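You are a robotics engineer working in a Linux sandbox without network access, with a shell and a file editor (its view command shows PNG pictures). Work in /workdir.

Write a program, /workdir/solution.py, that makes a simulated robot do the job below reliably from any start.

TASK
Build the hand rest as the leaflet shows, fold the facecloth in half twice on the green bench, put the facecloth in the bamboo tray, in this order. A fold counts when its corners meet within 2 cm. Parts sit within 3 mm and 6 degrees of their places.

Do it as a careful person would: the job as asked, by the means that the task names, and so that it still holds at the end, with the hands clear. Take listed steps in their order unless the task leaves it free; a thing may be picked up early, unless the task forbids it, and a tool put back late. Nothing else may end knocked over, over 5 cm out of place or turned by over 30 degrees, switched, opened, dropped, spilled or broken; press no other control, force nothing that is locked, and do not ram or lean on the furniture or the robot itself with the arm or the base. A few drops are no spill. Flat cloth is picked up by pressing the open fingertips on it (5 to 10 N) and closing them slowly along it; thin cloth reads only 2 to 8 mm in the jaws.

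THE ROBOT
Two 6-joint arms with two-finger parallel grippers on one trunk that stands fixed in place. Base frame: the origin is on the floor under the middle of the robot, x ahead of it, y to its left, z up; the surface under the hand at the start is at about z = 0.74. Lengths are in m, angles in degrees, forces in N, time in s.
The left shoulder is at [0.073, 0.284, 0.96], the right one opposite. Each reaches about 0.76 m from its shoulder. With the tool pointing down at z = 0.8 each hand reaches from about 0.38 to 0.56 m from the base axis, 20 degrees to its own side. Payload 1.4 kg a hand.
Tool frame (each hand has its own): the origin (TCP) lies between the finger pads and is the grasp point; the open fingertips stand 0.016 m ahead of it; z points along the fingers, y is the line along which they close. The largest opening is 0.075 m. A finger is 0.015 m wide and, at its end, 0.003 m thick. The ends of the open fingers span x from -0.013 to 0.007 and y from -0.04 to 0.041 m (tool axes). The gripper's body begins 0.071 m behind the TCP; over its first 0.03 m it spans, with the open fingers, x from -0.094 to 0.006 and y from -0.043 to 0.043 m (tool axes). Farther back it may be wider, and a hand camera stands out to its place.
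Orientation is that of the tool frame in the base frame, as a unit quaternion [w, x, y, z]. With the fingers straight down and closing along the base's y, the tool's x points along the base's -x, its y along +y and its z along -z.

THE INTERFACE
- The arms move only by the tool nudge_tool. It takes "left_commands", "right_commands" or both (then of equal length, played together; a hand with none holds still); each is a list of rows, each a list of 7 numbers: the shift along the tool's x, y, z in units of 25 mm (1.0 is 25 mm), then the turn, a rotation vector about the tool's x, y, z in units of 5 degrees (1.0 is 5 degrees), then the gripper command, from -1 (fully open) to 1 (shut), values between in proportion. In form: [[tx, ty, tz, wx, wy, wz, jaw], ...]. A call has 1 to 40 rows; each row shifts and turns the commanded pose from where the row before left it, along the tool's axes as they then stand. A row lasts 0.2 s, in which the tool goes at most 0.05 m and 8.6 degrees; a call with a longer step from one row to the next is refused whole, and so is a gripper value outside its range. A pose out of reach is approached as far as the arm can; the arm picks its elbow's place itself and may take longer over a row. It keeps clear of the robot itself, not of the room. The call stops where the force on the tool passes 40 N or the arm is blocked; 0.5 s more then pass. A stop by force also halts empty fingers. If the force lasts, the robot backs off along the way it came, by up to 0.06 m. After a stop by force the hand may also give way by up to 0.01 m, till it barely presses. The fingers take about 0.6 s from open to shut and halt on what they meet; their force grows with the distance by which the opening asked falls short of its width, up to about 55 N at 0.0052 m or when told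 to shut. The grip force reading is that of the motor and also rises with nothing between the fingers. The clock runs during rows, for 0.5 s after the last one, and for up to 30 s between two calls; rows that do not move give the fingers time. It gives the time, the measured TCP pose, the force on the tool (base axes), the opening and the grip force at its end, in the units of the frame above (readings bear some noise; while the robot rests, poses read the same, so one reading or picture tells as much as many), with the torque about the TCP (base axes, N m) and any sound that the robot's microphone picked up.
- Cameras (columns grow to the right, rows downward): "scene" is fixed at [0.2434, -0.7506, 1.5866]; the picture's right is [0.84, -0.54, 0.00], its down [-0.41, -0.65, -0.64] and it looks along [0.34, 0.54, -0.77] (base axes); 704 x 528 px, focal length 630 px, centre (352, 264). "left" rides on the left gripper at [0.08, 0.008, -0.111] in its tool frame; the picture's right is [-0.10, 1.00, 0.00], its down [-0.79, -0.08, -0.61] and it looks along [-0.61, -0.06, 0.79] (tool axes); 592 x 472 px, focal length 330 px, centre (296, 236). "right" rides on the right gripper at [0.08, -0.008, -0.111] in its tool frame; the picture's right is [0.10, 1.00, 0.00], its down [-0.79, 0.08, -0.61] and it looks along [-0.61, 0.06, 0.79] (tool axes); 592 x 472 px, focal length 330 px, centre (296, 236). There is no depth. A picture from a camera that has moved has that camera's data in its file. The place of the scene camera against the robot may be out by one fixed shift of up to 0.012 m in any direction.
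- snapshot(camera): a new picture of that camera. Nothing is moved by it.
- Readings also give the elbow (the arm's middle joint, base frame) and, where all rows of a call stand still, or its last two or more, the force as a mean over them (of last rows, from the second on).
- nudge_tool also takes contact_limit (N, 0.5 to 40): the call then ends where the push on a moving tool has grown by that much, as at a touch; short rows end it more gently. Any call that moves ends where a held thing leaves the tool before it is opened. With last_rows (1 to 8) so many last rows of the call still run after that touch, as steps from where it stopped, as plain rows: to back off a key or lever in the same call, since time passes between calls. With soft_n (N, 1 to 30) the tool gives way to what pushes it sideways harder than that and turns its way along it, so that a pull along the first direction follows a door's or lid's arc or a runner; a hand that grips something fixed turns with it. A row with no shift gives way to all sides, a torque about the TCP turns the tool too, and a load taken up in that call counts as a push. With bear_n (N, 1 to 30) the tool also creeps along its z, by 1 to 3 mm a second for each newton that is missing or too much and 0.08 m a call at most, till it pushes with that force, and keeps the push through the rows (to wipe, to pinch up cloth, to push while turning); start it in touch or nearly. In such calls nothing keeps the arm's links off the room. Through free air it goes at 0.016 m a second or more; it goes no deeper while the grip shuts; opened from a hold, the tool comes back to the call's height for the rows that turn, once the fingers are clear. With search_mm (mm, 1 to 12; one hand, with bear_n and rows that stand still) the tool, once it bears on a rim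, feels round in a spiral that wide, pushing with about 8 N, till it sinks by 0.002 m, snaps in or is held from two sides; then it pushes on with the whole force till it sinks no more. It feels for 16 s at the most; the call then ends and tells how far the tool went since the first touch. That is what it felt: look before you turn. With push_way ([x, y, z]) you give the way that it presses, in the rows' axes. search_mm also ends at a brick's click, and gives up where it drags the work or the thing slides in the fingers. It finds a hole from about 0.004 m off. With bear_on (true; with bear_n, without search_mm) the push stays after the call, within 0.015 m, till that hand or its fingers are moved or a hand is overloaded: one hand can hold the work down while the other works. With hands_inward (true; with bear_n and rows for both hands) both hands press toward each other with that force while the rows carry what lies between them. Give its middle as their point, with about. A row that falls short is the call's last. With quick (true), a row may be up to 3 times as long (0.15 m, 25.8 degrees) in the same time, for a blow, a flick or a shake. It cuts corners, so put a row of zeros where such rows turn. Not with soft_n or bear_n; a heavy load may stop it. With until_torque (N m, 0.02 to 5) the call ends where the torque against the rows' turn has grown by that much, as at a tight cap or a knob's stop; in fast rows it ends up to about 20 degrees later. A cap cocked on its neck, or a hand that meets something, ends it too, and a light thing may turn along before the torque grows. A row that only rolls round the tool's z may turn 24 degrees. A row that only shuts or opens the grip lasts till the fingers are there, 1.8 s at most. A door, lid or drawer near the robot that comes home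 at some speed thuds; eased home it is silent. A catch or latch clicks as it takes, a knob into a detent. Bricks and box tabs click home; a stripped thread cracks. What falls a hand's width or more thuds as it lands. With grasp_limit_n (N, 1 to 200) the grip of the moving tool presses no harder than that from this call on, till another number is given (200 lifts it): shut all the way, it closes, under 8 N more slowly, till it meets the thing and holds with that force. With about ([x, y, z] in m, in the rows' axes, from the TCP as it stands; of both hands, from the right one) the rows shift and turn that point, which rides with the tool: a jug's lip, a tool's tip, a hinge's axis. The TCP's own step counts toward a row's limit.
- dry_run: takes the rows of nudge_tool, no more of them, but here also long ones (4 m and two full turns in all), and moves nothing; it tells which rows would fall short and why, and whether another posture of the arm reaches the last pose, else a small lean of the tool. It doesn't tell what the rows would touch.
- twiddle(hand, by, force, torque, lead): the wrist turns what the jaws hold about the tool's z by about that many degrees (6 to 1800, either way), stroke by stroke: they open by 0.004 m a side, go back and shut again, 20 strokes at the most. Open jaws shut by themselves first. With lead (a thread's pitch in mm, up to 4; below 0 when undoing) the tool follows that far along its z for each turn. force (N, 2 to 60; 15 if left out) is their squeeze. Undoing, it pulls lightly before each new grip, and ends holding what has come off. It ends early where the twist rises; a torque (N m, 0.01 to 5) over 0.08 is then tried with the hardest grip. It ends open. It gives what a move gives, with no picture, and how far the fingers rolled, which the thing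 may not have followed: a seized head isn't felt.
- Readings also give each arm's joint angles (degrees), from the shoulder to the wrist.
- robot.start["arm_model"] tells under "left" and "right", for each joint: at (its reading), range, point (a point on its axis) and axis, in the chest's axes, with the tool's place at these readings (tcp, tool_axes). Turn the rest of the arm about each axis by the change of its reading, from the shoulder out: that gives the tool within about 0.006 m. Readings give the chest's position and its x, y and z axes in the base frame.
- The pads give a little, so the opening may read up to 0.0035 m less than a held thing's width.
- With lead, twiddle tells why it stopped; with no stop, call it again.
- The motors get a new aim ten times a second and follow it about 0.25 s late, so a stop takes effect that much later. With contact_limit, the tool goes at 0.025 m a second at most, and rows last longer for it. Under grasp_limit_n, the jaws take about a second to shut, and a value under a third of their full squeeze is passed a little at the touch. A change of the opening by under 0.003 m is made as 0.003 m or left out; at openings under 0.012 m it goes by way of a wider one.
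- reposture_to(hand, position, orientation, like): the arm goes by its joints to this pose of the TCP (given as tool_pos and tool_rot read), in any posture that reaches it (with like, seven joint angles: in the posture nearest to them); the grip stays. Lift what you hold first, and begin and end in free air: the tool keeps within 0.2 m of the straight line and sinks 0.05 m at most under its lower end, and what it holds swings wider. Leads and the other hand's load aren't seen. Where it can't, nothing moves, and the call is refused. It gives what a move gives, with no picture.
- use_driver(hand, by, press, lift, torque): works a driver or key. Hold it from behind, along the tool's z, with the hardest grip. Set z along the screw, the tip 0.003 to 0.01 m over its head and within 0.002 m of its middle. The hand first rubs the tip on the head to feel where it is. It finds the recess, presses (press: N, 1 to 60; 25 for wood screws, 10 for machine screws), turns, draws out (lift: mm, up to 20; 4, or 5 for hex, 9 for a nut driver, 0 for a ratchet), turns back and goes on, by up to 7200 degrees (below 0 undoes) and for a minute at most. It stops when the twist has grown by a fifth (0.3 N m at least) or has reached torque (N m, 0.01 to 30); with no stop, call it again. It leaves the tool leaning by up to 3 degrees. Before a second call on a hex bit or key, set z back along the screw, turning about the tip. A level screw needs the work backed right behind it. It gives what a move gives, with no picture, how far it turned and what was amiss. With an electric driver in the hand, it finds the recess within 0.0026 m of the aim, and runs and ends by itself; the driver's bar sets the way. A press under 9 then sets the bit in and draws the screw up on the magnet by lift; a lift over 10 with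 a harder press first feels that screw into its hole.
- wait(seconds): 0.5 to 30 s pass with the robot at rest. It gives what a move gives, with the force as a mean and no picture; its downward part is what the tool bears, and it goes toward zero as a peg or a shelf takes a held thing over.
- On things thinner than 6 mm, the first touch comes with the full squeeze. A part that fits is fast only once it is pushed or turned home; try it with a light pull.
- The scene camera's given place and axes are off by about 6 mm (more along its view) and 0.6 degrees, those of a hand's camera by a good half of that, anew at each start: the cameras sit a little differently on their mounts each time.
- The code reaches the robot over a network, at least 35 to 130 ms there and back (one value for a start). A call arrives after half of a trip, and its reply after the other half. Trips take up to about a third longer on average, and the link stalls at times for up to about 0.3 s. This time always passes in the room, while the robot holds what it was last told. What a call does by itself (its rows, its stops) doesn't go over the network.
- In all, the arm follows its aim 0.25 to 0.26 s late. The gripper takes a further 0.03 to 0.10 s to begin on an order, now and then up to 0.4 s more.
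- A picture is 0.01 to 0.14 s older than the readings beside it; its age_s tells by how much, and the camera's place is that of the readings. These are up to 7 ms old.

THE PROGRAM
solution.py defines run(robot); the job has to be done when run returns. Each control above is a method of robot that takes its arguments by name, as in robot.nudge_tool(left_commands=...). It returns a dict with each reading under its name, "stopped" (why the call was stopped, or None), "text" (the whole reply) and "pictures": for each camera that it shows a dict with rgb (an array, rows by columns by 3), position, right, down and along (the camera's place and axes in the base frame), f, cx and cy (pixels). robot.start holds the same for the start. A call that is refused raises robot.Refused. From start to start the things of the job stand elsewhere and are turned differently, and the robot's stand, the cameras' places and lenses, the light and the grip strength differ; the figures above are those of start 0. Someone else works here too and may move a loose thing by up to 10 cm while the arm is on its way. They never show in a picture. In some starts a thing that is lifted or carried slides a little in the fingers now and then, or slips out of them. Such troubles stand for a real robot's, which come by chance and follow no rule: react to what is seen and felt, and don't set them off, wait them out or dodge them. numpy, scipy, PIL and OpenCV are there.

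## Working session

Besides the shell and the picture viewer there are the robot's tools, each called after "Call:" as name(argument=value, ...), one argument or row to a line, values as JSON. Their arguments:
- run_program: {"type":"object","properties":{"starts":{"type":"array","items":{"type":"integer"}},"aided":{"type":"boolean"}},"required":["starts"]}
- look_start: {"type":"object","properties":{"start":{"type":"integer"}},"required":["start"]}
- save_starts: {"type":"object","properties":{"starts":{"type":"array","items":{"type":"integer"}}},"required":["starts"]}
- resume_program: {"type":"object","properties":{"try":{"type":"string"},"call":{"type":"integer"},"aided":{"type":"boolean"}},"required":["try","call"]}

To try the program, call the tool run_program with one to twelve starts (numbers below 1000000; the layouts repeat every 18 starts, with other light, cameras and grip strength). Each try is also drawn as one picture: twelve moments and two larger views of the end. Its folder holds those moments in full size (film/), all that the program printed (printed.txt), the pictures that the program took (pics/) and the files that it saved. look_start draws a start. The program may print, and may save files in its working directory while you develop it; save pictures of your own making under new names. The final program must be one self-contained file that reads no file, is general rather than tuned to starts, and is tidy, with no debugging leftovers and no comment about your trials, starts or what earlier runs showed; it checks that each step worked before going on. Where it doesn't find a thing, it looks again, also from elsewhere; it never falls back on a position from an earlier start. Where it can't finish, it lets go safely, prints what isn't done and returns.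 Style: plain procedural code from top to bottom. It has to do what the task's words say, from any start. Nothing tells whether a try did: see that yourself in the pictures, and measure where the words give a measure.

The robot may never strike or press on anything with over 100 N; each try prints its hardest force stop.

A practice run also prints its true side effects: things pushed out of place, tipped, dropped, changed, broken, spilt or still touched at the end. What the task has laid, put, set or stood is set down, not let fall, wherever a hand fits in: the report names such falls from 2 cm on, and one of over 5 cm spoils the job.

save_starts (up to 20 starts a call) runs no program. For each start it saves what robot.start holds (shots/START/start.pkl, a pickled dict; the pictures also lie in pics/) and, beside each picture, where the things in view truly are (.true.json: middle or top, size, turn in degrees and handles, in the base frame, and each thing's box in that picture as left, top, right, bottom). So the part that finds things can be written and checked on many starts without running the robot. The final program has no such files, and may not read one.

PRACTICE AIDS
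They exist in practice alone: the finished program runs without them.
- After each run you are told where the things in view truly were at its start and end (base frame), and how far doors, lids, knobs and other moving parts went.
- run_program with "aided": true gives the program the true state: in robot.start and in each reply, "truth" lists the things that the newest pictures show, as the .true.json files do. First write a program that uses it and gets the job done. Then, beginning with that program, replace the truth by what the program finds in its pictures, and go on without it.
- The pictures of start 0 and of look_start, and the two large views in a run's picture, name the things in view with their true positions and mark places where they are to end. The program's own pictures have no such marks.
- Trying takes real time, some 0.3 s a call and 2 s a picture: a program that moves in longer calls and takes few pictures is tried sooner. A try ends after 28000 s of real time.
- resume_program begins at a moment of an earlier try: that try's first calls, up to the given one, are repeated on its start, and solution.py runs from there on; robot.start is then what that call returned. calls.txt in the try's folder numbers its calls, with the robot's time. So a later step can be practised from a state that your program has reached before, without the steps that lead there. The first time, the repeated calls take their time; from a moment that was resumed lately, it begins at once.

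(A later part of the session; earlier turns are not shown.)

```bash
cd /workdir && cat src/j_stow.py src/i_handle.py
```

```text
# ---------------------------------------------------------------- the folded cloth into the tray

STOW_PATH = ((-0.125, 0.24), (-0.125, 0.2), (-0.1, 0.165), (-0.06, 0.13), (-0.015, 0.09), (0.035, 0.048), (0.07, 0.018))


def well():
    return tray() @ frame(np.eye(3), [*WELL_MIDDLE, WELL_FLOOR])


def plan_stow(hand, behind):
    """The diagonal of the well along which the hanging cloth is best laid, and the stops on the way.
    behind: degrees from the tool's heading to where the cloth lay."""
    plans = []
    for diagonal in range(45, 360, 90):
        onward = way(heading_of(well()[:3, 0]) + diagonal)
        heading = heading_of(-onward) - behind
        for tip in (0, 12, 24):
            stops = [(well()[:3, 3] + s * onward + z * UP, heading, 0, -np.sign(behind) * tip) for s, z in STOW_PATH]
            poses = [leaning(hand, *stop) for stop in stops[1::2] + stops[-1:]]
            flaps = np.array([p + s * np.cross(UP, onward) - 0.07 * UP for p, *_ in stops[:4] for s in (-0.09, -0.05, 0.05, 0.09)])
            cost = 0.3 * tip + 1500 * max(0, 0.015 - gap_to(flaps, *rest_box()))
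            cost += 15 * max(0, 5 - min(slack(hand, T) for T in poses)) + np.degrees(np.arccos(min(1, -poses[-1][2, 2]))) / 2
            cost += 3 * max(0, *[abs(wrap(heading - heading_of(stop[0] - S["arm"][hand]["base"]))) - 105 for stop in stops])
            poses.append(shifted(poses[-1], 0.02 * onward))
            cost += 3000 * max(0, 0.018 - min(gap_to(apply(T, gripper_points(0.05)), *rest_box()) for T in poses))
            plans.append((cost, onward, stops))
    log('  stow', [round(p[0]) for p in plans])  #dev
    return min(plans, key=lambda plan: plan[0])[1:]


def stow(hand, cloth):
    """Pinch all four layers where the cloth's corners meet, lift it, take it over and lay it out in the well;
    gives where it then lies."""
    corners = box_of(cloth)
    ahead, left = axes_of(corners)
    inward = unit(left - ahead)
    if seize(hand, corners[1], inward, (0, 0), 30, GRIPS[4]) is None:
        return cloth["middle"]
    cshow('pinched'); snap('right', 'held')  #dev
    onward, stops = plan_stow(hand, wrap(heading_of(inward) - facing(hand)))
    start, end, base = tips(here(hand)), stops[0][0], S["arm"][hand]["base"]
    top = start + 0.06 * inward
    top = top - max(0, np.linalg.norm((top - base)[:2]) - 0.48) * unit((top - base) * [1, 1, 0]) + 0.225 * UP
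    over_rest = beyond(np.linspace(top, end, 20), *rest_box()).min() < 0.07
    twists = wrap(facing(hand) - heading_of(top - base)), wrap(stops[0][1] - heading_of(end - base))
    path = [(start + (top - start) * s, facing(hand)) for s in (0.25, 0.5, 0.75, 1.0)]
    for s in np.linspace(0, 1, 7):
        p = top + s * (end - top)
        p[2] = BENCH_Z + 0.32 if over_rest else p[2]
        path.append((p, heading_of(p - base) + twists[0] + s * (twists[1] - twists[0]), 0, s * stops[0][3]))
    carry({hand: path}, 0.1)
    log('  lifted', opening(hand), over_rest); cshow('hang')  #dev
    carry({hand: stops}, 0.07)
    log('  laid', opening(hand), mm(tips(here(hand)) - stops[-1][0])); cshow('laid'); snap('right', 'held')  #dev
    let_go([hand], onward, 0.0, 0.05)
    return well()[:3, 3]


# ---------------------------------------------------------------- handling the cloth

SIDE = 0.298
STIFFNESS = np.array([80.0, 80.0, 80.0, 10.0, 10.0, 10.0])
QUARTERS = np.array([[-1, -1, 0], [1, -1, 0], [1, 1, 0], [-1, 1, 0]]) / 2
INSET = 0.022
# For one, two and four layers: the fingers' opening, the inner one's depth beyond the usual, the tool's tilt,
# the share of the opening by which the hand goes inward while it closes, and the least opening that shows a hold.
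GRIPS = {1: dict(width=0.04, deeper=-0.003, tilt=7, draw=0.3, least=0.001, above=0.0),
         2: dict(width=0.046, deeper=0.006, tilt=12, draw=0.45, least=0.0029, above=0.0),
         4: dict(width=0.06, deeper=0.016, tilt=17, draw=0.45, least=0.0055, above=0.0)}
# For the top layer alone.
SKIM, LAYER = dict(width=0.04, deeper=0.008, tilt=0, draw=0.3, least=0.001), 0.005
# How far on and how high a corner goes while the cloth that hangs from it is laid out.
TRAIL = ((-0.02, 0.385), (0.05, 0.35), (0.11, 0.305), (0.19, 0.225), (0.26, 0.135), (0.35, 0.02))
SIDES = dict(left=(1, 3), right=(-1, 0))
# The way each tool faces when it peels a corner, so that its wrist can then turn the corner over.
FACING = dict(left=way(0), right=way(90))


def tips(T):
    return apply(T, [0, 0, TIP])


def leaning(hand, p, heading, pitch=0.0, roll=0.0):
    """The fingertips at p, the tool leaning outward as little as the arm needs."""
    outward = heading_of(p - S["arm"][hand]["base"])
    upright = down_pose(p, outward + np.clip(wrap(heading - outward), -105, 105), pitch, roll)[:3, :3]
    best = (-np.inf, None)
    for lean in [*range(0, 61, 2), *range(-2, -21, -2)]:
        R = turn(way(outward - 90), lean) @ upright
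        T = frame(R, p - TIP * R[:, 2])
        best = min(best, (slack(hand, T), T), key=lambda option: -option[0])
        if best[0] >= 6:
            break
    return best[1]


def bother(hand, p, *attitude):
    """Cost of having the fingertips at p: a tool that has to lean (at the bench it may not), little reach or little room left."""
    T = leaning(hand, p, *attitude) if p[2] > BENCH_Z else down_pose(p, *attitude) @ frame(np.eye(3), -TIP * UP)
    lean = np.degrees(np.linalg.norm(offset(T, down_pose(p, *attitude))[3:]))
    lacks = 0.035 - gap_to(apply(T, OPEN_GRIPPER), *rest_box()), 0.014 - room_for(shifted(T, 0.017 * UP), 0.046)
    return lean ** 2 / 30 + 10 * max(0, 6 + 2 * (p[2] <= BENCH_Z) - slack(hand, T)) + 3000 * np.maximum(lacks, 0).sum()


def strain(hand, points):
    """How awkward it is for a hand to have its fingertips at these places."""
    r, z = np.linalg.norm((np.asarray(points) - S["arm"][hand]["base"])[..., :2], axis=-1), np.asarray(points)[..., 2] - BENCH_Z
    lean = np.maximum(r - 0.47 + 2 * z * z, 0) * 215 * (1 - z)
    return lean ** 2 / 30 + 3000 * np.maximum(0.26 - r, 0) + 3000 * np.maximum(0.23 - np.asarray(points)[..., 0], 0)


def beyond(points, T, size):
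    """How far these places lie outside the footprint of a box."""
    return (np.abs(apply(inverse(T), points)[..., :2]) - np.array(size[:2]) / 2).max(-1)


def crowding(points):
    """Cost of cloth at these places (the last but one axis) for lying off the free bench or near other things."""
    at = cells(points)
    inside = sample(cv2.distanceTransform(S["free"], cv2.DIST_L2, 3) * MAP_STEP, at, nearest=True)
    lacks = [0.025 - inside, 0.035 - sample(S["distance"], at), 0.035 - beyond(points, tray(), TRAY_SIZE),
             0.08 - beyond(points, seat_pose(BRIDGE), SIZE["bridge"])]
    return 5000 * np.maximum(lacks, 0).max(-1).sum(0) + 60 * (inside == 0).sum(-1)


def squares():
    """Corners of many places for the spread cloth (near right, far right, far left, near left) and the cost of each."""
    xs, ys, yaws = (a.ravel() for a in np.meshgrid(np.arange(0.3, 0.56, 0.01), np.arange(-0.2, 0.5, 0.01), np.arange(-45, 6, 5)))
    turns = Rotation.from_rotvec(np.outer(np.radians(yaws), UP)).as_matrix()
    corners = np.einsum("nij,kj->nki", turns, SIDE * QUARTERS) + np.column_stack([xs, ys, 0 * xs + CLOTH_Z])[:, None]
    cost = crowding(np.concatenate([corners + s * (np.roll(corners, 1, 1) - corners) for s in (0, 0.25, 0.5, 0.75)], 1))
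    cost += 2000 * np.maximum(0.26 - corners[:, :, 0], 0).sum(1) + 2 * strain("right", corners[:, 0]) + 2 * np.maximum(yaws, 0)
    return corners, cost + strain("right", corners[:, :2]).sum(1) + strain("left", corners[:, 2:]).sum(1)


def four_corners(cloth):
    """The outline's outermost points along the two crossed lines on which it is longest, counterclockwise."""
    reach = cloth["outline"] @ np.array([way(heading) for heading in range(0, 360, 2)]).T
    first = reach.max(0).reshape(4, -1).sum(0).argmax()
    return cloth["outline"][reach.argmax(0)[first::45]]


def room_for(T, width):
    """How far the gripper at T keeps from the bench and all that stands on it."""
    at = apply(T, gripper_points(width))
    return min(clearance(at, obstacles()), (sample(S["distance"], cells(at)) + 0.2 * (at[:, 2] - BENCH_Z)).min() - 0.025)


def plan_pinch(hand, corner, inward, swing, leeway=10, grip=GRIPS[1], beside=None, toward=None):
    """Cost and pose of the best way to set one fingertip on the cloth's corner and the other, lower one outside it on the bench.
    swing: degrees between the way inward and that of the closing; beside: the other hand's pose; toward: a side for the tool to face."""
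    spot = corner + (0.026 + 0.005 * abs(swing) / 45) * inward + grip["deeper"] * way(heading_of(inward) + swing)
    tilt, plans = np.radians(grip["tilt"]), []
    for off in (d for d in range(-leeway, leeway + 1, 10) if abs(swing + d) < 56):
        closing = heading_of(inward) + swing + off
        p = np.array([*spot[:2], BENCH_Z + grip["above"]]) + grip["width"] / 2 * (np.sin(tilt) * UP - np.cos(tilt) * way(closing))
        for heading in (closing + 90, closing - 90):
            for pitch in range(-25, 41, 5) if toward is None or way(heading) @ toward > 0 else ():
                R = turn(way(closing - 90), grip["tilt"]) @ down_pose(p, heading, pitch)[:3, :3]
                T = frame(R, p - TIP * R[:, 2])
                reach = min(slack(hand, T), slack(hand, shifted(T, 0.06 * UP)) + 3)
                plans.append((off * off / 60 + abs(pitch) + 15 * max(0, 8 - reach) + 0.03 * abs(joints(hand, T)[0][5]), T))
    best = (np.inf, None)
    for cost, T in sorted(plans, key=lambda plan: plan[0]):
        if cost < best[0]:
            room = room_for(shifted(T, 0.017 * UP), grip["width"] + 0.01)
            if beside is not None:
                room = min(room, *[apart({hand: shifted(T, lift * UP), other(hand): beside}) + 0.002 for lift in (0, 0.03, 0.07)])
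            best = min(best, (cost + 1e4 * max(0, 0.012 - room), T), key=lambda plan: plan[0])
    return best


def apart(poses):
    """The gap between the two arms."""
    clouds = []
    for hand, T in poses.items():
        links, axes = joint_axes(hand, T)
        parts = ((apply(T, gripper_points(0.045)), 0.01), (walk(links[2:5], 0.03)[0], 0.05), (walk(links[1:3], 0.03)[0], 0.07),
                 (links[4] - np.outer([0.025, 0.05], axes[4]), 0.06))
        clouds.append(np.vstack([np.column_stack([points, np.full(len(points), radius)]) for points, radius in parts]))
    a, b = clouds
    return (np.linalg.norm(a[:, None, :3] - b[:, :3], axis=2) - a[:, None, 3] - b[:, 3]).min()


def hover(hand, T):
    """Go above a pinch and look."""
    above = leaning(hand, tips(T) + 0.07 * UP, heading_of(-T[:3, 0]))
    travel(hand, shifted(T, 0.07 * UP) if slack(hand, shifted(T, 0.07 * UP)) > 0 else above, width=MAX_OPENING, speed=0.25)
    return look(hand)


def outermost(view, p, inward, reach=0.05, margin=0.0):
    """The cloth's outermost point near p in this picture; None if the cloth does not end there, or within margin of what is hidden."""
    cloth = cloth_in(chart(view))
    if not cloth:
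        return None
    off = cloth["outline"] - p
    best = cloth["outline"][(off @ inward + 0.25 * np.linalg.norm(off, axis=1) + 9 * (np.linalg.norm(off, axis=1) > reach)).argmin()]
    cut_off = (np.linalg.norm(cloth["hidden"] - best, axis=1) < margin).any()
    return best if np.linalg.norm(best - p) < reach - 0.005 and not cut_off else None


def pressing(hand, force):
    """The command under which the soft arm presses this much harder with its fingertips, without sliding."""
    points, axes = joint_axes(hand, pose(hand))
    torques = (np.cross(tips(pose(hand)) - points, -force * UP) * axes).sum(1)
    return bent(hand, S["aim"][hand], torques / STIFFNESS)


def push(hand):
    return S["now"][hand + "_contact_force"][2]


def touch(hand, T):
    """Come down on T till the fingertips bear lightly; gives the command under which they would just not, or None if they do not get there."""
    for height in (0.025, 0.012, 0.010):
        if height > 0.01 or np.linalg.norm((tips(here(hand)) - tips(T))[:2]) > 0.002:
            correct(hand, shifted(T, height * UP))
    if np.linalg.norm(tips(here(hand)) - tips(T)) > 0.03:
        return None
    free, sag = push(hand), inverse(pose(hand)) @ S["aim"][hand]
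    for step in ((tips(here(hand)) - tips(T))[2] + 0.002, 0.005, 0.005, 0.006, 0.006, 0.006):
        before = pose(hand)[2, 3]
        move(hand, shifted(S["aim"][hand], -step * UP), speed=0.04)
        if push(hand) > max(free, 0) + 1.5 and before - pose(hand)[2, 3] < step - 0.0025:
            break
    return pose(hand) @ sag


def pinch(hand, T, inward, grip, force):
    """Press the open fingertips on the cloth, close them slowly and lift a little; True if the cloth is held.
    Meanwhile the hand goes inward and sinks, so that the outer finger slides along the bench."""
    closing, width = T[:3, 1] * np.sign(T[:3, 1] @ inward), grip["width"]
    slide = width * (grip["draw"] * closing * [1, 1, 0] - 0.3 * closing[2] * UP)
    S["jaw"][hand] = width
    unloaded = touch(hand, T)
    if unloaded is None:
        return False
    log('  touched', hand, mm(tips(here(hand)) - tips(T)), round(push(hand), 1))  #dev
    S.setdefault('touch', {})[hand] = (here(hand), grip, force, S['truth'], inward)  #dev
    light, touched, lacking = S["aim"][hand], pose(hand), force - push(hand)
    if lacking > 0:
        move(hand, pressing(hand, max(lacking, 1.5)), speed=0.04)
    elif lacking < -2:
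        light = blend(unloaded, light, force / push(hand))
        move(hand, light, speed=0.04)
    stages = np.linspace(0, 1, 8)[1:]
    play({hand: [shifted(S["aim"][hand], s * slide) for s in stages]}, {hand: width * (1 - stages)})
    set_jaws(hand, 0.0)
    log('  shut', hand, mm(tips(here(hand)) - tips(T)), S['now'][hand + '_contact_force'], opening(hand))  #dev
    if opening(hand) < 0.003 and grip["tilt"] < 11 and not grip["above"]:
        feel_bench(hand, BENCH_Z + 0.001)
    eased = shifted(light, pose(hand)[:3, 3] - touched[:3, 3])
    move(hand, eased, shifted(eased, 0.01 * UP), speed=0.05)
    return opening(hand) > grip["least"]


def holds_cloth(hand):
    return opening(hand) > 0.001


def escape(hand, path):
    """How far each of these commands has to give way, aside or upward, to keep the gripper off the hand rest, and which way."""
    clouds, (B, size) = [apply(true_pose(hand, T), gripper_points(0.05)) for T in path], rest_box()
    tip = apply(inverse(B), tips(path[np.argmin([gap_to(cloud, B, size) for cloud in clouds])]))
    aside = B[:3, :3] @ unit((tip - np.clip(tip, -np.array(size) / 2, np.array(size) / 2)) * [1, 1, 0])
    return min((([next((d for d in np.arange(0, 0.15, 0.003) if gap_to(cloud + d * v, B, size) > 0.014), 0.15) for cloud in clouds], v)
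                for v in (aside, UP)), key=lambda option: max(option[0]))


def glide(legs, speed, widths=None):
    """Move the hands through their commanded poses, giving way wherever a gripper would come near the hand rest."""
< truncated lines 275-333 >
...rm(tips(here(hand)) - path[-1][0]) < 0.04 for hand, path in paths.items())
    return arrived and not reply["stopped"] and all(map(holds_cloth, paths))


def set_down(hands):
    """Lower what is held to the bench, drawing it away from the bench's near edge, and let it go."""
    for _ in range(2):
        places = {hand: tips(here(hand)) for hand in hands}
        height = max([p[2] - CLOTH_Z for hand, p in places.items() if holds_cloth(hand)], default=0)
        if height > 0.03:
            ahead = np.clip(0.5 - max(p[0] for p in places.values()), 0, 0.8 * height)
            carry({hand: [(np.array([p[0] + s * ahead, p[1], CLOTH_Z + z]), facing(hand)) for s, z in ((0.4, 0.8 * height), (1, 0.02))]
                   for hand, p in places.items()})
    let_go(hands)


def facing(hand):
    """The heading of a hand's tool, were it stood upright."""
    R = here(hand)[:3, :3]
    return heading_of(-Rotation.align_vectors([-UP], [R[:, 2]])[0].as_matrix() @ R[:, 0])


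def target_for(corners, inertia=1500):
    """The square to spread the cloth on, as a place for each of its corners; inertia weighs the way there."""
    places, cost = squares()
    ways = np.array([((places - np.roll(corners, -k, 0)) ** 2).sum((1, 2)) for k in range(4)])
    total = cost + inertia * ways.min(0)
    for _ in range(12):
        best = total.argmin()
        if plan_pair(places[best])[0] < 50:
            break
        total += 15 * (np.linalg.norm(places - places[best], axis=2).max(1) < 0.035)
    log('target', places[best].mean(0)[:2], 'cost', round(cost[best]), 'of', round(cost.min()))  #dev
    return np.roll(places[best], ways[:, best].argmin(), 0)


def seize(hand, corner, inward, swings, leeway=10, grip=GRIPS[1], beside=None, toward=None):
    """Find a corner of the cloth from above and pinch it, trying each swing in turn.
    Gives by how much this hand saw it off the given place, or None if it holds nothing."""
    off = np.zeros(3)
    for swing, (force, steeper) in zip(swings, ((7, 0), (9, 3), (9, -2))):
        tried = dict(grip, tilt=grip["tilt"] + steeper)

        def plan():
            return plan_pinch(hand, corner + off, inward, swing, leeway, tried, None if beside is None else shifted(beside, off), toward)
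        cost, T = plan()
        seen = outermost(hover(hand, T), corner + off, inward) if cost < 200 else None
        log('  seize', hand, round(cost), None if seen is None else mm(seen - corner)[:2])  #dev
        if seen is None:
            break
        T, off = shifted(T, seen - corner - off), seen - corner
        if room_for(shifted(T, 0.017 * UP), grip["width"]) < 0.008 or slack(hand, T) < 3:
            cost, T = plan()
            log('  replanned', round(cost))  #dev
        if cost < 130:
            if pinch(hand, T, way(heading_of(inward) + swing), tried, force):
                return off
            let_go([hand], -inward, 0.0)
    return None


def stroke(hand, start, end, layers=1):
    """Fingertip places and headings along a straight stroke over the bench."""
    points = [(start + s * (end - start)) * [1, 1, 0] + (BENCH_Z + LAYER * layers - 0.002) * UP for s in np.linspace(0, 1, 5)]
    return [(p, heading_of(p - S["arm"][hand]["base"])) for p in points]


def stroke_cost(hand, start, end):
    return sum(bother(hand, *stop) for stop in stroke(hand, start, end)[::2])


def pull(hand, start, end, layers=1):
    """Set the shut fingertips on the cloth and slide it along the bench."""
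    park(other(hand))
    poses = [leaning(hand, *stop) for stop in stroke(hand, start, end, layers)]
    travel(hand, leaning(hand, tips(poses[0]) + 0.07 * UP, heading_of(-poses[0][:3, 0])), width=0.0, speed=0.25)
    if touch(hand, poses[0]) is not None:
        press = (S["aim"][hand] - reading_for(hand, poses[0]))[2, 3] - 0.002
        glide({hand: [shifted(reading_for(hand, T), press * UP) for T in poses]}, 0.07)
        log('  pulled', hand, mm(press * UP)[2], mm(tips(here(hand)) - end), S['now'][hand + '_contact_force'])  #dev
    rise(hand, 0.05)


def spot_on(cloth, corner, margin=0.018):
    """The place nearest to a corner that lies well on the cloth."""
    spots = places(np.argwhere(cv2.erode(cloth["mask"], disc(margin)))[:, ::-1])
    return spots[np.linalg.norm(spots - corner, axis=1).argmin()] if len(spots) else cloth["middle"]


def dragged(cloth, start, shift):
    """How the cloth moves as a whole when it is drawn along at one place."""
    T = np.eye(4)
    for _ in range(5):
        p, arm = apply(T, start), T[:3, :3] @ (start - cloth["middle"])
        R = turn(UP, np.degrees(np.cross(arm, shift / 5)[2] / (arm @ arm + cloth["area"] / 6)))
        T = frame(R, p + shift / 5 - R @ p) @ T
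    return T


def shove(cloth, fault, layers=1):
    """Draw the cloth along by its leading edge so that fault, a cost of the way it moves, gets least; gives where it then lies."""
    plans, rim = [], cloth["outline"][::len(cloth["outline"]) // 16]
    for outward in range(0, 360, 30):
        start = spot_on(cloth, cloth["middle"] + 0.3 * way(outward), 0.018 + 0.004 * layers)
        for shift in (length * way(outward + swing) for length in (0.04, 0.08, 0.13) for swing in (-75, -50, -25, 0, 25, 50, 75)):
            T = dragged(cloth, start, shift)
            plans.append((fault(T) + 100 * np.linalg.norm(shift), T, start, start + shift))
    best = (np.inf,)
    for cost, T, start, end in sorted(plans, key=lambda plan: plan[0])[:60]:
        cost += crowding(apply(T, rim)) / 2 if cost < best[0] else 0
        for hand in HANDS if cost < best[0] else ():
            best = min(best, (cost + stroke_cost(hand, start, end) / 8, T, hand, start, end), key=lambda plan: plan[0])
    log('shove', round(fault(np.eye(4))), '->', round(fault(best[1])), round(best[0]), best[2], best[3][:2].round(2), best[4][:2].round(2))  #dev
    pull(*best[2:], layers)
    return apply(best[1], cloth["middle"])


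def axes_of(corners):
    """The directions ahead and to the left along the sides of a four-cornered piece."""
    ahead, left = corners[1] + corners[2] - corners[0] - corners[3], corners[2] + corners[3] - corners[0] - corners[1]
    ahead = unit(unit(ahead) + np.cross(unit(left), UP))
    return ahead, np.cross(UP, ahead)


def in_order(corners, ahead=-20):
    """The corners as near right, far right, far left and near left."""
    return max((np.roll(corners, k, 0) for k in range(4)), key=lambda c: axes_of(c)[0] @ way(ahead))


def plan_pair(corners):
    """Cost of pinching the two near corners from the front, and the right hand's pose for it."""
    ahead, left = axes_of(corners)
    guess = leaning("right", corners[0] + INSET * left, heading_of(left), 20)
    first, T = plan_pinch("left", corners[3], unit(ahead - left), 45, beside=guess, toward=left)
    second, T = plan_pinch("right", corners[0], unit(ahead + left), -45, beside=T)
    log('pair', round(first), round(second), 'yaw', round(heading_of(ahead)))  #dev
    return first + second, T


def seize_pair(corners, swings, beside, **options):
    """Pinch both near corners; gives by how much each hand saw its own off its place, or None with both hands empty.
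    beside: where the second hand is going to be; options: how each hand is to pinch, in the order of the hands."""
    ahead, left = axes_of(corners)
    offs = {}
    park(list(options)[1])
    for hand in options:
        side, near = SIDES[hand]
        off = seize(hand, corners[near], unit(ahead - side * left), side * np.array(swings), beside=beside, **options[hand])
        if off is None:
            return let_go(list(offs), -ahead, 0.0)
        offs[hand], beside = off, shifted(here(hand), -off)
    return offs


def twist(hand, inward, goal):
    """The turn of a hand that brings the finger that stood inward on the cloth to the side of goal."""
    closing = here(hand)[:3, 1]
    return wrap(heading_of(goal) - heading_of(closing * np.sign(closing @ inward)))


def lay_out(square, width, twists, offs):
    """Lift the cloth by the two held corners till it hangs free, and lay it out on the square."""
    ahead, left = axes_of(square)
    rise, lay = {}, {}
    for hand, (side, _) in SIDES.items():
        start, heading, middle = tips(here(hand)), facing(hand), square.mean(0) + side * width / 2 * left + offs.get(hand, 0) / 2
        outward = heading_of(middle - S["arm"][hand]["base"])
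        turned = np.clip(wrap(heading - outward) + twists[hand], -110, 110) - wrap(heading - outward)
        pitch = -10 * side * way(heading + turned) @ left
        top = middle - 0.185 * ahead + 0.305 * UP
        rise[hand] = [(start + (top - start) * [s ** 2, s ** 2, s], heading + s * turned, pitch) for s in np.linspace(0, 1, 7)[1:]]
        lay[hand] = [(middle + s * ahead + z * UP, heading + turned, pitch)
                     for s, z in ((-0.165, 0.28), (-0.115, 0.255), (-0.07, 0.225), (-0.01, 0.165), (0.045, 0.105), (0.1, 0.045), (0.135, 0.008))]
        log('  turn', hand, round(heading), round(turned))  #dev
    if carry(rise, 0.12) or any(map(holds_cloth, HANDS)) and tips(here("left"))[2] > CLOTH_Z + 0.15:
        cshow('hung')  #dev
        if carry(lay, 0.1):
            return let_go(HANDS, ahead)
    set_down(HANDS)


def hang_and_lay(corners):
    """Pinch the cloth's near corners and lay it out anew; gives where it then lies."""
    (ahead, left), square = axes_of(corners), in_order(target_for(corners, 0))
    offs = seize_pair(corners, (45, 0, -45), plan_pair(corners)[1], left={}, right={})
    if not offs:
        return corners.mean(0)
    cshow('gripped')  #dev
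    width = min(np.linalg.norm(corners[0] - corners[3]) + 0.01, SIDE) - 2 * INSET - 0.004
    lay_out(square, width, {hand: twist(hand, ahead - side * left, axes_of(square)[0]) for hand, (side, _) in SIDES.items()}, offs)
    return square.mean(0)


def is_flat(cloth, corners):
    """Whether the cloth is spread, with both of its near corners free."""
    size, near = np.sqrt(cloth["area"]), corners[[0, 3]]
    log('shape', mm(np.linalg.norm(corners - np.roll(corners, 1, 0), axis=1)[:3]), mm(np.linalg.norm(near - cloth["middle"], axis=1)), 'area', round(size * 1000))  #dev
    return size > SIDE - 0.009 and np.linalg.norm(near[0] - near[1]) > size - 0.012 and np.linalg.norm(near - cloth["middle"], axis=1).min() > 0.2


def stretch(cloth, corners):
    """Draw the corner that most needs it outward; gives where the cloth then lies."""
    goals, plans = target_for(corners), []
    for corner, goal, weight in zip(corners, goals, (1, 0.3, 0.3, 1)):
        inward, start = unit(cloth["middle"] - corner), spot_on(cloth, corner)
        need = weight * ((corner - goal) @ inward + 0.5 * np.linalg.norm(goal - corner))
        for hand in HANDS:
            cost = stroke_cost(hand, start, start + goal - corner) / 8000 + 0.01 * (hand != nearest_hand(cloth["middle"]))
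            plans.append((cost - need, hand, start, start + goal - corner))
    log('pull', [round(1000 * p[0]) for p in plans], *[np.round(x[:2], 2) for x in min(plans, key=lambda plan: plan[0])[2:]])  #dev
    pull(*min(plans, key=lambda plan: plan[0])[1:])
    return (cloth["middle"] + goals.mean(0)) / 2


def present(cloth, corners):
    """Move the cloth as a whole so that a long side of it lies where both hands can take it; gives where it then lies."""
    square, sides = in_order(target_for(corners, 0)), []
    goal, along = (square[0] + square[3]) / 2 + 0.02 * axes_of(square)[0], heading_of(square[0] - square[3])
    for turned in (np.roll(corners, k, 0) for k in range(4)):
        middle, side = (turned[0] + turned[3]) / 2, turned[0] - turned[3]
        there = (turned - middle) @ turn(UP, along - heading_of(side)).T + goal
        sides.append((min(plan_pair(there)[0], 200) - 1000 * min(np.linalg.norm(side), 0.26), middle, side))

    def fault(T):
        return min(cost + 700 * np.linalg.norm(apply(T, middle) - goal) + abs(wrap(heading_of(T[:3, :3] @ side) - along)) for cost, middle, side in sides)
    return shove(cloth, fault)


def peel(hand, corner, inward, layers, beside=None):
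    """Pinch only the top layer at a corner of the folded cloth; True if something is held."""
    grip = dict(SKIM, above=LAYER * layers) if layers > 1 else GRIPS[1]
    held = seize(hand, corner, inward, (0, 0, 0), 40, grip, beside, FACING[hand]) is not None
    log('PEEL', hand, layers, 0, held, opening(hand)); cshow('peeled')  #dev
    return held


def shake_out(hand, cloth):
    """Hang the cloth by the top layer of a corner, so that it falls open, and lay it out; gives where it then lies."""
    corners = in_order(four_corners(cloth))
    corner = corners[SIDES[hand][1]]
    park(other(hand))
    log('SHAKE')  #dev
    if not peel(hand, corner, unit(cloth["middle"] - corner), 2):
        return cloth["middle"]
    square = in_order(target_for(corners, 0))
    start, near = tips(here(hand)), square[SIDES[hand][1]]
    onward = unit(square.mean(0) - near)
    path = [start + [0, 0, 0.1], (start + near) / 2 + 0.3 * UP] + [near + s * onward + z * UP for s, z in TRAIL]
    if carry({hand: [(p, facing(hand)) for p in path]}, 0.13):
        let_go([hand], onward)
    else:
        set_down([hand])
    return square.mean(0)


def reopen(cloth, layers):
    """Take the two uppermost corners of the strip or the packet, one in each hand, and lay the cloth out; gives where it then lies."""
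    corners = box_of(cloth)
    (ahead, left), square = axes_of(corners), in_order(target_for(corners, 0))
    corner, face, aside = (corners[0], 1, 0.2 * left) if layers == 2 else (corners[1], -1, 0.14 * left - 0.11 * ahead)
    inward = unit(left + face * ahead)
    park("right")
    log('REOPEN', layers)  #dev
    if not peel("left", corner, inward, layers):
        return cloth["middle"]
    start, twists = tips(here("left")), dict(left=twist("left", inward, left) + 90 * face)
    path = [(start + s * aside + z * UP, facing("left")) for s, z in ((0.05, 0.04), (0.4, 0.09), (1, 0.08))]
    if carry({"left": path}) and peel("right", corner, inward, layers - 1, here("left")):
        lay_out(square, SIDE - 2 * INSET - 0.015, dict(twists, right=twist("right", inward, face * ahead)), {})
        return square.mean(0)
    set_down(["left"])
    return cloth["middle"]


def fetch(cloth, hands, grip):
    """Slide the packet till these hands reach the corner where it is open; gives the cloth."""
    for _ in range(2):
        corners = box_of(cloth)
        inward = unit(cloth["middle"] - corners[1])

        def cost(shift):
            return max(plan_pinch(hand, corners[1] + shift, inward, 0, 30, grip, None, FACING[hand])[0] for hand in hands) + 300 * np.linalg.norm(shift)
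        if cost(np.zeros(3)) < 90:
            break
        goals = corners + min((np.array([x, y, 0]) for x in (-0.05, -0.1) for y in (-0.08, -0.04, 0, 0.04)), key=cost)
        cloth = survey(shove(cloth, lambda T: 2000 * np.linalg.norm(apply(T, corners) - goals, axis=1).mean(), 4))
    return cloth
```

```bash
cd /workdir && sed -n 208,280p src/i_handle.py; cat src/h_cloth.py
```

```text
    clouds, (B, size) = [apply(true_pose(hand, T), gripper_points(0.05)) for T in path], rest_box()
    tip = apply(inverse(B), tips(path[np.argmin([gap_to(cloud, B, size) for cloud in clouds])]))
    aside = B[:3, :3] @ unit((tip - np.clip(tip, -np.array(size) / 2, np.array(size) / 2)) * [1, 1, 0])
    return min((([next((d for d in np.arange(0, 0.15, 0.003) if gap_to(cloud + d * v, B, size) > 0.014), 0.15) for cloud in clouds], v)
                for v in (aside, UP)), key=lambda option: max(option[0]))


def glide(legs, speed, widths=None):
    """Move the hands through their commanded poses, giving way wherever a gripper would come near the hand rest."""
    paths = route(legs, speed)
    for hand, path in paths.items():
        needs, away = escape(hand, path)
        if max(needs): log('  STEERED', hand, mm([max(needs), needs[-1]]), away.round(1))  #dev
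        rows = np.arange(len(path))
        shifts = np.minimum((needs - 0.008 * np.abs(rows - rows[:, None])).max(1), 0.008 * (rows + 1))
        paths[hand] = [shifted(T, d * away) for T, d in zip(path, shifts)]
    return play(paths, widths and {hand: np.linspace(*widths[hand], len(path)) for hand, path in paths.items()})


def let_go(hands, onward=(0, 0, 0), sweep_by=0.015, width=0.04):
    """Open the fingers and lift them off the cloth; onward: the way in which the held edge is to fall."""
    if not hands:
        return
    aims = {hand: true_pose(hand, S["aim"][hand]) for hand in hands}
    aside = {hand: T[:3, 1] * np.sign(T[:3, 1] @ onward) for hand, T in aims.items()}

    def moved(hand, more=0.0):
        shift = width / 2 * aside[hand] * [1, 1, np.sign(aside[hand][2])] + more
        return reading_for(hand, within_reach(hand, shifted(aims[hand], shift)))
    glide({hand: [moved(hand)] for hand in hands}, 0.04, {hand: np.maximum([0.012, width], S["jaw"][hand]) for hand in hands})
    cshow('opened')  #dev
    glide({hand: [moved(hand, sweep_by * np.array(onward) + z * UP) for z in (0.02, 0.065)] for hand in hands}, 0.07)
    for hand in hands:
        rise(hand, aims[hand][2, 3] + 0.04 - here(hand)[2, 3])


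def make_room(poses):
    """The commands for these poses, with two tools tilted away from each other about their fingertips as far as the arms need."""
    commands = {hand: reading_for(hand, T) for hand, T in poses.items()}
    for tilt in range(3, 25, 3):
        if len(poses) < 2 or apart(commands) > 0.006:
            break
        for hand, T in poses.items():
            R = turn(np.cross(UP, tips(poses["left"]) - tips(poses["right"])), SIDES[hand][0] * tilt)
            tilted = frame(R, tips(T) - R @ tips(T)) @ T
            if slack(hand, tilted) > 2:
                commands[hand] = reading_for(hand, tilted)
    if tilt > 3: log('  room', tilt - 3, round(1000 * apart(commands)))  #dev
    return commands


def stand(hand, p, *attitude):
    """The pose for a stop on the way, moved off the hand rest if need be."""
    T = leaning(hand, p, *attitude)
    (need,), away = escape(hand, [reading_for(hand, T)])
    if need: log('  MOVED', hand, mm([need]), away.round(1))  #dev
    return leaning(hand, p + need * away, *attitude) if need else T


def carry(paths, speed=0.1):
    """Take the fingertips of each hand through its places, each with the tool's attitude; True if all went well.
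    A place that an arm does not reach is left out."""
    stages = [make_room({hand: stand(hand, *stop) for hand, stop in zip(paths, stops)}) for stops in zip(*paths.values())]
    while stages:
        reply = glide({hand: [stage[hand] for stage in stages] for hand in paths}, speed)
        gaps = [sum(np.linalg.norm(tips(stage[hand]) - tips(pose(hand))) for hand in paths) for stage in stages]
        stages = stages[np.argmin(gaps) + 1:] if reply["short"] and all(map(holds_cloth, paths)) else []
    arrived = all(np.linalg.norm(tips(here(hand)) - path[-1][0]) < 0.04 for hand, path in paths.items())
    return arrived and not reply["stopped"] and all(map(holds_cloth, paths))


def set_down(hands):
    """Lower what is held to the bench, drawing it away from the bench's near edge, and let it go."""


# ---------------------------------------------------------------- seeing the cloth and the free bench

CLOTH_Z = BENCH_Z + 0.004
MAP_LOW, MAP_HIGH, MAP_STEP = np.array([-0.05, -0.55]), np.array([0.95, 0.95]), 0.0025
UNSEEN, OTHER, GREEN, PINK = range(4)


def colours(view):
    """Each pixel's class: the bench's green, the cloth's pink or something else."""
    red, yellow, _ = np.moveaxis(tints(view["smooth"]), -1, 0)
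    full = view["smooth"] > 258
    green = (red < -0.05) & (yellow - red > np.where(full[..., 1], 0.05, 0.21))
    pink = np.minimum(red, red - 1.6 * yellow) > np.where(full[..., 0], 0.02, 0.14)
    classes = np.select([pink, green], [PINK, GREEN], OTHER).astype(np.uint8)
    paint_boxes(classes, view, part_boxes(), OTHER)
    return classes * view["free"]


def chart(view, z=CLOTH_Z):
    """The picture's classes laid out on the bench."""
    _, pixels, seen = top_view(view, z, MAP_LOW, MAP_HIGH, MAP_STEP)
    return sample(colours(view), pixels, nearest=True) * seen


def scene_chart():
    """A chart by the fixed camera, of which only the bench and the cloth count, since the arms hide much from it."""
    classes = chart(view_of(S["robot"].snapshot(camera="scene")["pictures"]["scene"]))
    return classes * (classes > OTHER)


def cells(points):
    """The chart's column and row for places on the bench."""
    return ((np.asarray(points)[..., :2] - MAP_LOW) / MAP_STEP)[..., ::-1]


def places(columns_rows, z=CLOTH_Z):
    xy = MAP_LOW + MAP_STEP * np.asarray(columns_rows, float)[..., ::-1]
    return np.concatenate([xy, np.full_like(xy[..., :1], z)], -1)


def disc(radius):
    return cv2.getStructuringElement(cv2.MORPH_ELLIPSE, (2 * int(round(radius / MAP_STEP)) + 1,) * 2)


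def cloth_in(classes):
    """The cloth in a chart: its cells, outline, area and middle, and the places where it runs out of sight."""
    pink = cv2.morphologyEx((classes == PINK).astype(np.uint8), cv2.MORPH_CLOSE, disc(0.0025))
    contours = cv2.findContours(pink, cv2.RETR_EXTERNAL, cv2.CHAIN_APPROX_NONE)[0]
    contour = max(contours, key=cv2.contourArea, default=None)
    if contour is None or cv2.contourArea(contour) * MAP_STEP ** 2 < 0.003:
        return None
    mask = cv2.drawContours(np.zeros_like(pink), [contour], 0, 1, -1)
    outline = places(contour[:, 0])
    hidden = sample(cv2.dilate((classes == UNSEEN).astype(np.uint8), disc(0.005)), contour[:, 0], nearest=True) > 0
    return dict(mask=mask, outline=outline, area=mask.sum() * MAP_STEP ** 2, hidden=outline[hidden], plain=~hidden,
                middle=places(np.argwhere(mask).mean(0)[::-1]))


def lookout(hand, target, avoid=None):
    """A high pose from which the camera sees the bench round target as steeply and as freely as may be."""
    base, options = S["arm"][hand]["base"], []
    for swing in range(-90, 91, 30):
        for pitch in range(-30, 31, 10):
            for roll in range(-30, 31, 10):
                R = down_pose([0, 0, 0], heading_of(target - base) + swing, pitch, roll)
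                ray = apply(R @ S["mount"][hand], unit([0, -0.27, 1])) - (R @ S["mount"][hand])[:3, 3]
                for distance in (0.55, 0.48):
                    T = shifted(R, target - distance * ray - (R @ S["mount"][hand])[:3, 3])
                    cost = np.degrees(np.arccos(-ray[2])) + 150 * (0.55 - distance) + 0.05 * abs(swing)
                    cost += 20 * max(0, 6 - slack(hand, T)) + 500 * max(0, 0.2 - T[0, 3])
                    if avoid is not None:
                        cost += max(0, 60 - np.degrees(np.linalg.norm(offset(avoid, T)[3:])))
                    options.append((cost, T))
    return min(options, key=lambda option: option[0])[1]


def meet_tray(hand):
    """Calibrate the second hand on the tray, as far as it gets a good view of it."""
    for T in (vantage(hand, tray()[:3, 3], 0.40), lookout(hand, tray()[:3, 3]), vantage(hand, tray()[:3, 3], 0.46, 25)):
        travel(hand, T, width=MAX_OPENING, speed=0.25)
        view = look(hand)
        fit = see_tray(view, part_boxes(), need=0.8, tries=80)
        log('meet', hand, round(fit['share'], 2), fit['count'])  #dev
        note_bench(chart(view))
        if fit["good"]:
            return note_bamboo(view)


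def nearest_hand(p):
    return min(HANDS, key=lambda hand: np.linalg.norm(p - S["arm"][hand]["base"]))


def survey(target=None):
    """Look from above, and elsewhere if need be, till the whole cloth is seen; gives the cloth."""
    spots = [np.array([x, y, CLOTH_Z]) for x, y in ((0.45, 0.2), (0.3, 0.55), (0.45, -0.15), (0.6, 0.45), (0.3, -0.5))]
    classes, T, cloth, hand, asked = None, None, None, None, False
    for k in range(7):
        if target is None:
            guess = None if asked else cloth_in(scene_chart())
            target, classes, asked = guess["middle"] if guess else spots[k % len(spots)], None, True
        if classes is None and (hand is None or hand != nearest_hand(target)):
            hand = nearest_hand(target)
            park(other(hand))
        T = lookout(hand, target, T)
        travel(hand, T, width=MAX_OPENING, speed=0.25)
        view = look(hand)
        see_tray(view, part_boxes(), need=0.8)
        new = chart(view)
        note_bench(new)
        if np.median(view["rgb"].max(2)[view["free"] > 0]) > 240:
            note_bench(scene_chart())
        cloth = cloth_in(new)
        classes = new if classes is None or (cloth and not len(cloth["hidden"])) else np.where(classes == UNSEEN, new, classes)
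        cloth = cloth_in(classes)
        log('  survey', hand, cloth and (round(float(cloth['area']), 4), len(cloth['hidden']), cloth['middle'][:2]))  #dev
        if cloth and len(cloth["hidden"]) < 4:
            break
        target = cloth and (cloth["middle"] + cloth["hidden"].mean(0)) / 2
    if not cloth:
        raise Unfinished("the facecloth was not found")
    S["cloth"] = cloth
    return cloth


def note_bench(classes):
    """Add a chart to what is known of the bench, and find what stands on it besides the tray."""
    S["bench"] = np.maximum(S["bench"], np.minimum(classes, GREEN))
    free = cv2.morphologyEx((S["bench"] == GREEN).astype(np.uint8), cv2.MORPH_CLOSE, disc(0.008))
    S["free"] = cv2.morphologyEx(free, cv2.MORPH_OPEN, disc(0.012))
    rest = np.zeros_like(free)
    if S["free"].any():
        cv2.fillConvexPoly(rest, cv2.convexHull(cv2.findNonZero(S["free"])), 1)
    S["free"] = cv2.morphologyEx(S["free"] | rest & (S["bench"] == UNSEEN), cv2.MORPH_CLOSE, disc(0.008))
    corners = apply(tray(), ring(np.add(TRAY_SIZE[:2], 0.09), 0.02, 0)[0])
    cv2.fillConvexPoly(rest, np.round(cells(corners)).astype(np.int32), 0)
    rest[:int(cells([0.3, 0])[1])] = 0
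    rest = cv2.morphologyEx(rest * (S["bench"] == OTHER) * (1 - free), cv2.MORPH_OPEN, disc(0.015))
    S["distance"] = cv2.distanceTransform(1 - rest, cv2.DIST_L2, 3) * MAP_STEP


def border(cloth, F, heading, first, last):
    """The straight border of the cloth toward a heading in the frame F, between two places along it:
    how far out it passes F's origin and by how many degrees it is turned; None if too little of it is seen."""
    outline = apply(inverse(F @ frame(turn(UP, heading), 0)), cloth["outline"])
    slices = [np.flatnonzero(np.abs(outline[:, 1] - y) < 0.002) for y in np.arange(first, last, 0.005)]
    edge = np.array([outline[k] for k in (ks[outline[ks, 0].argmax()] for ks in slices if len(ks)) if cloth["plain"][k]])
    if len(edge) < 6:
        return None
    slope, out = theilslopes(edge[:, 0], edge[:, 1], method="joint")[:2]
    return out, -np.degrees(np.arctan(slope))
```

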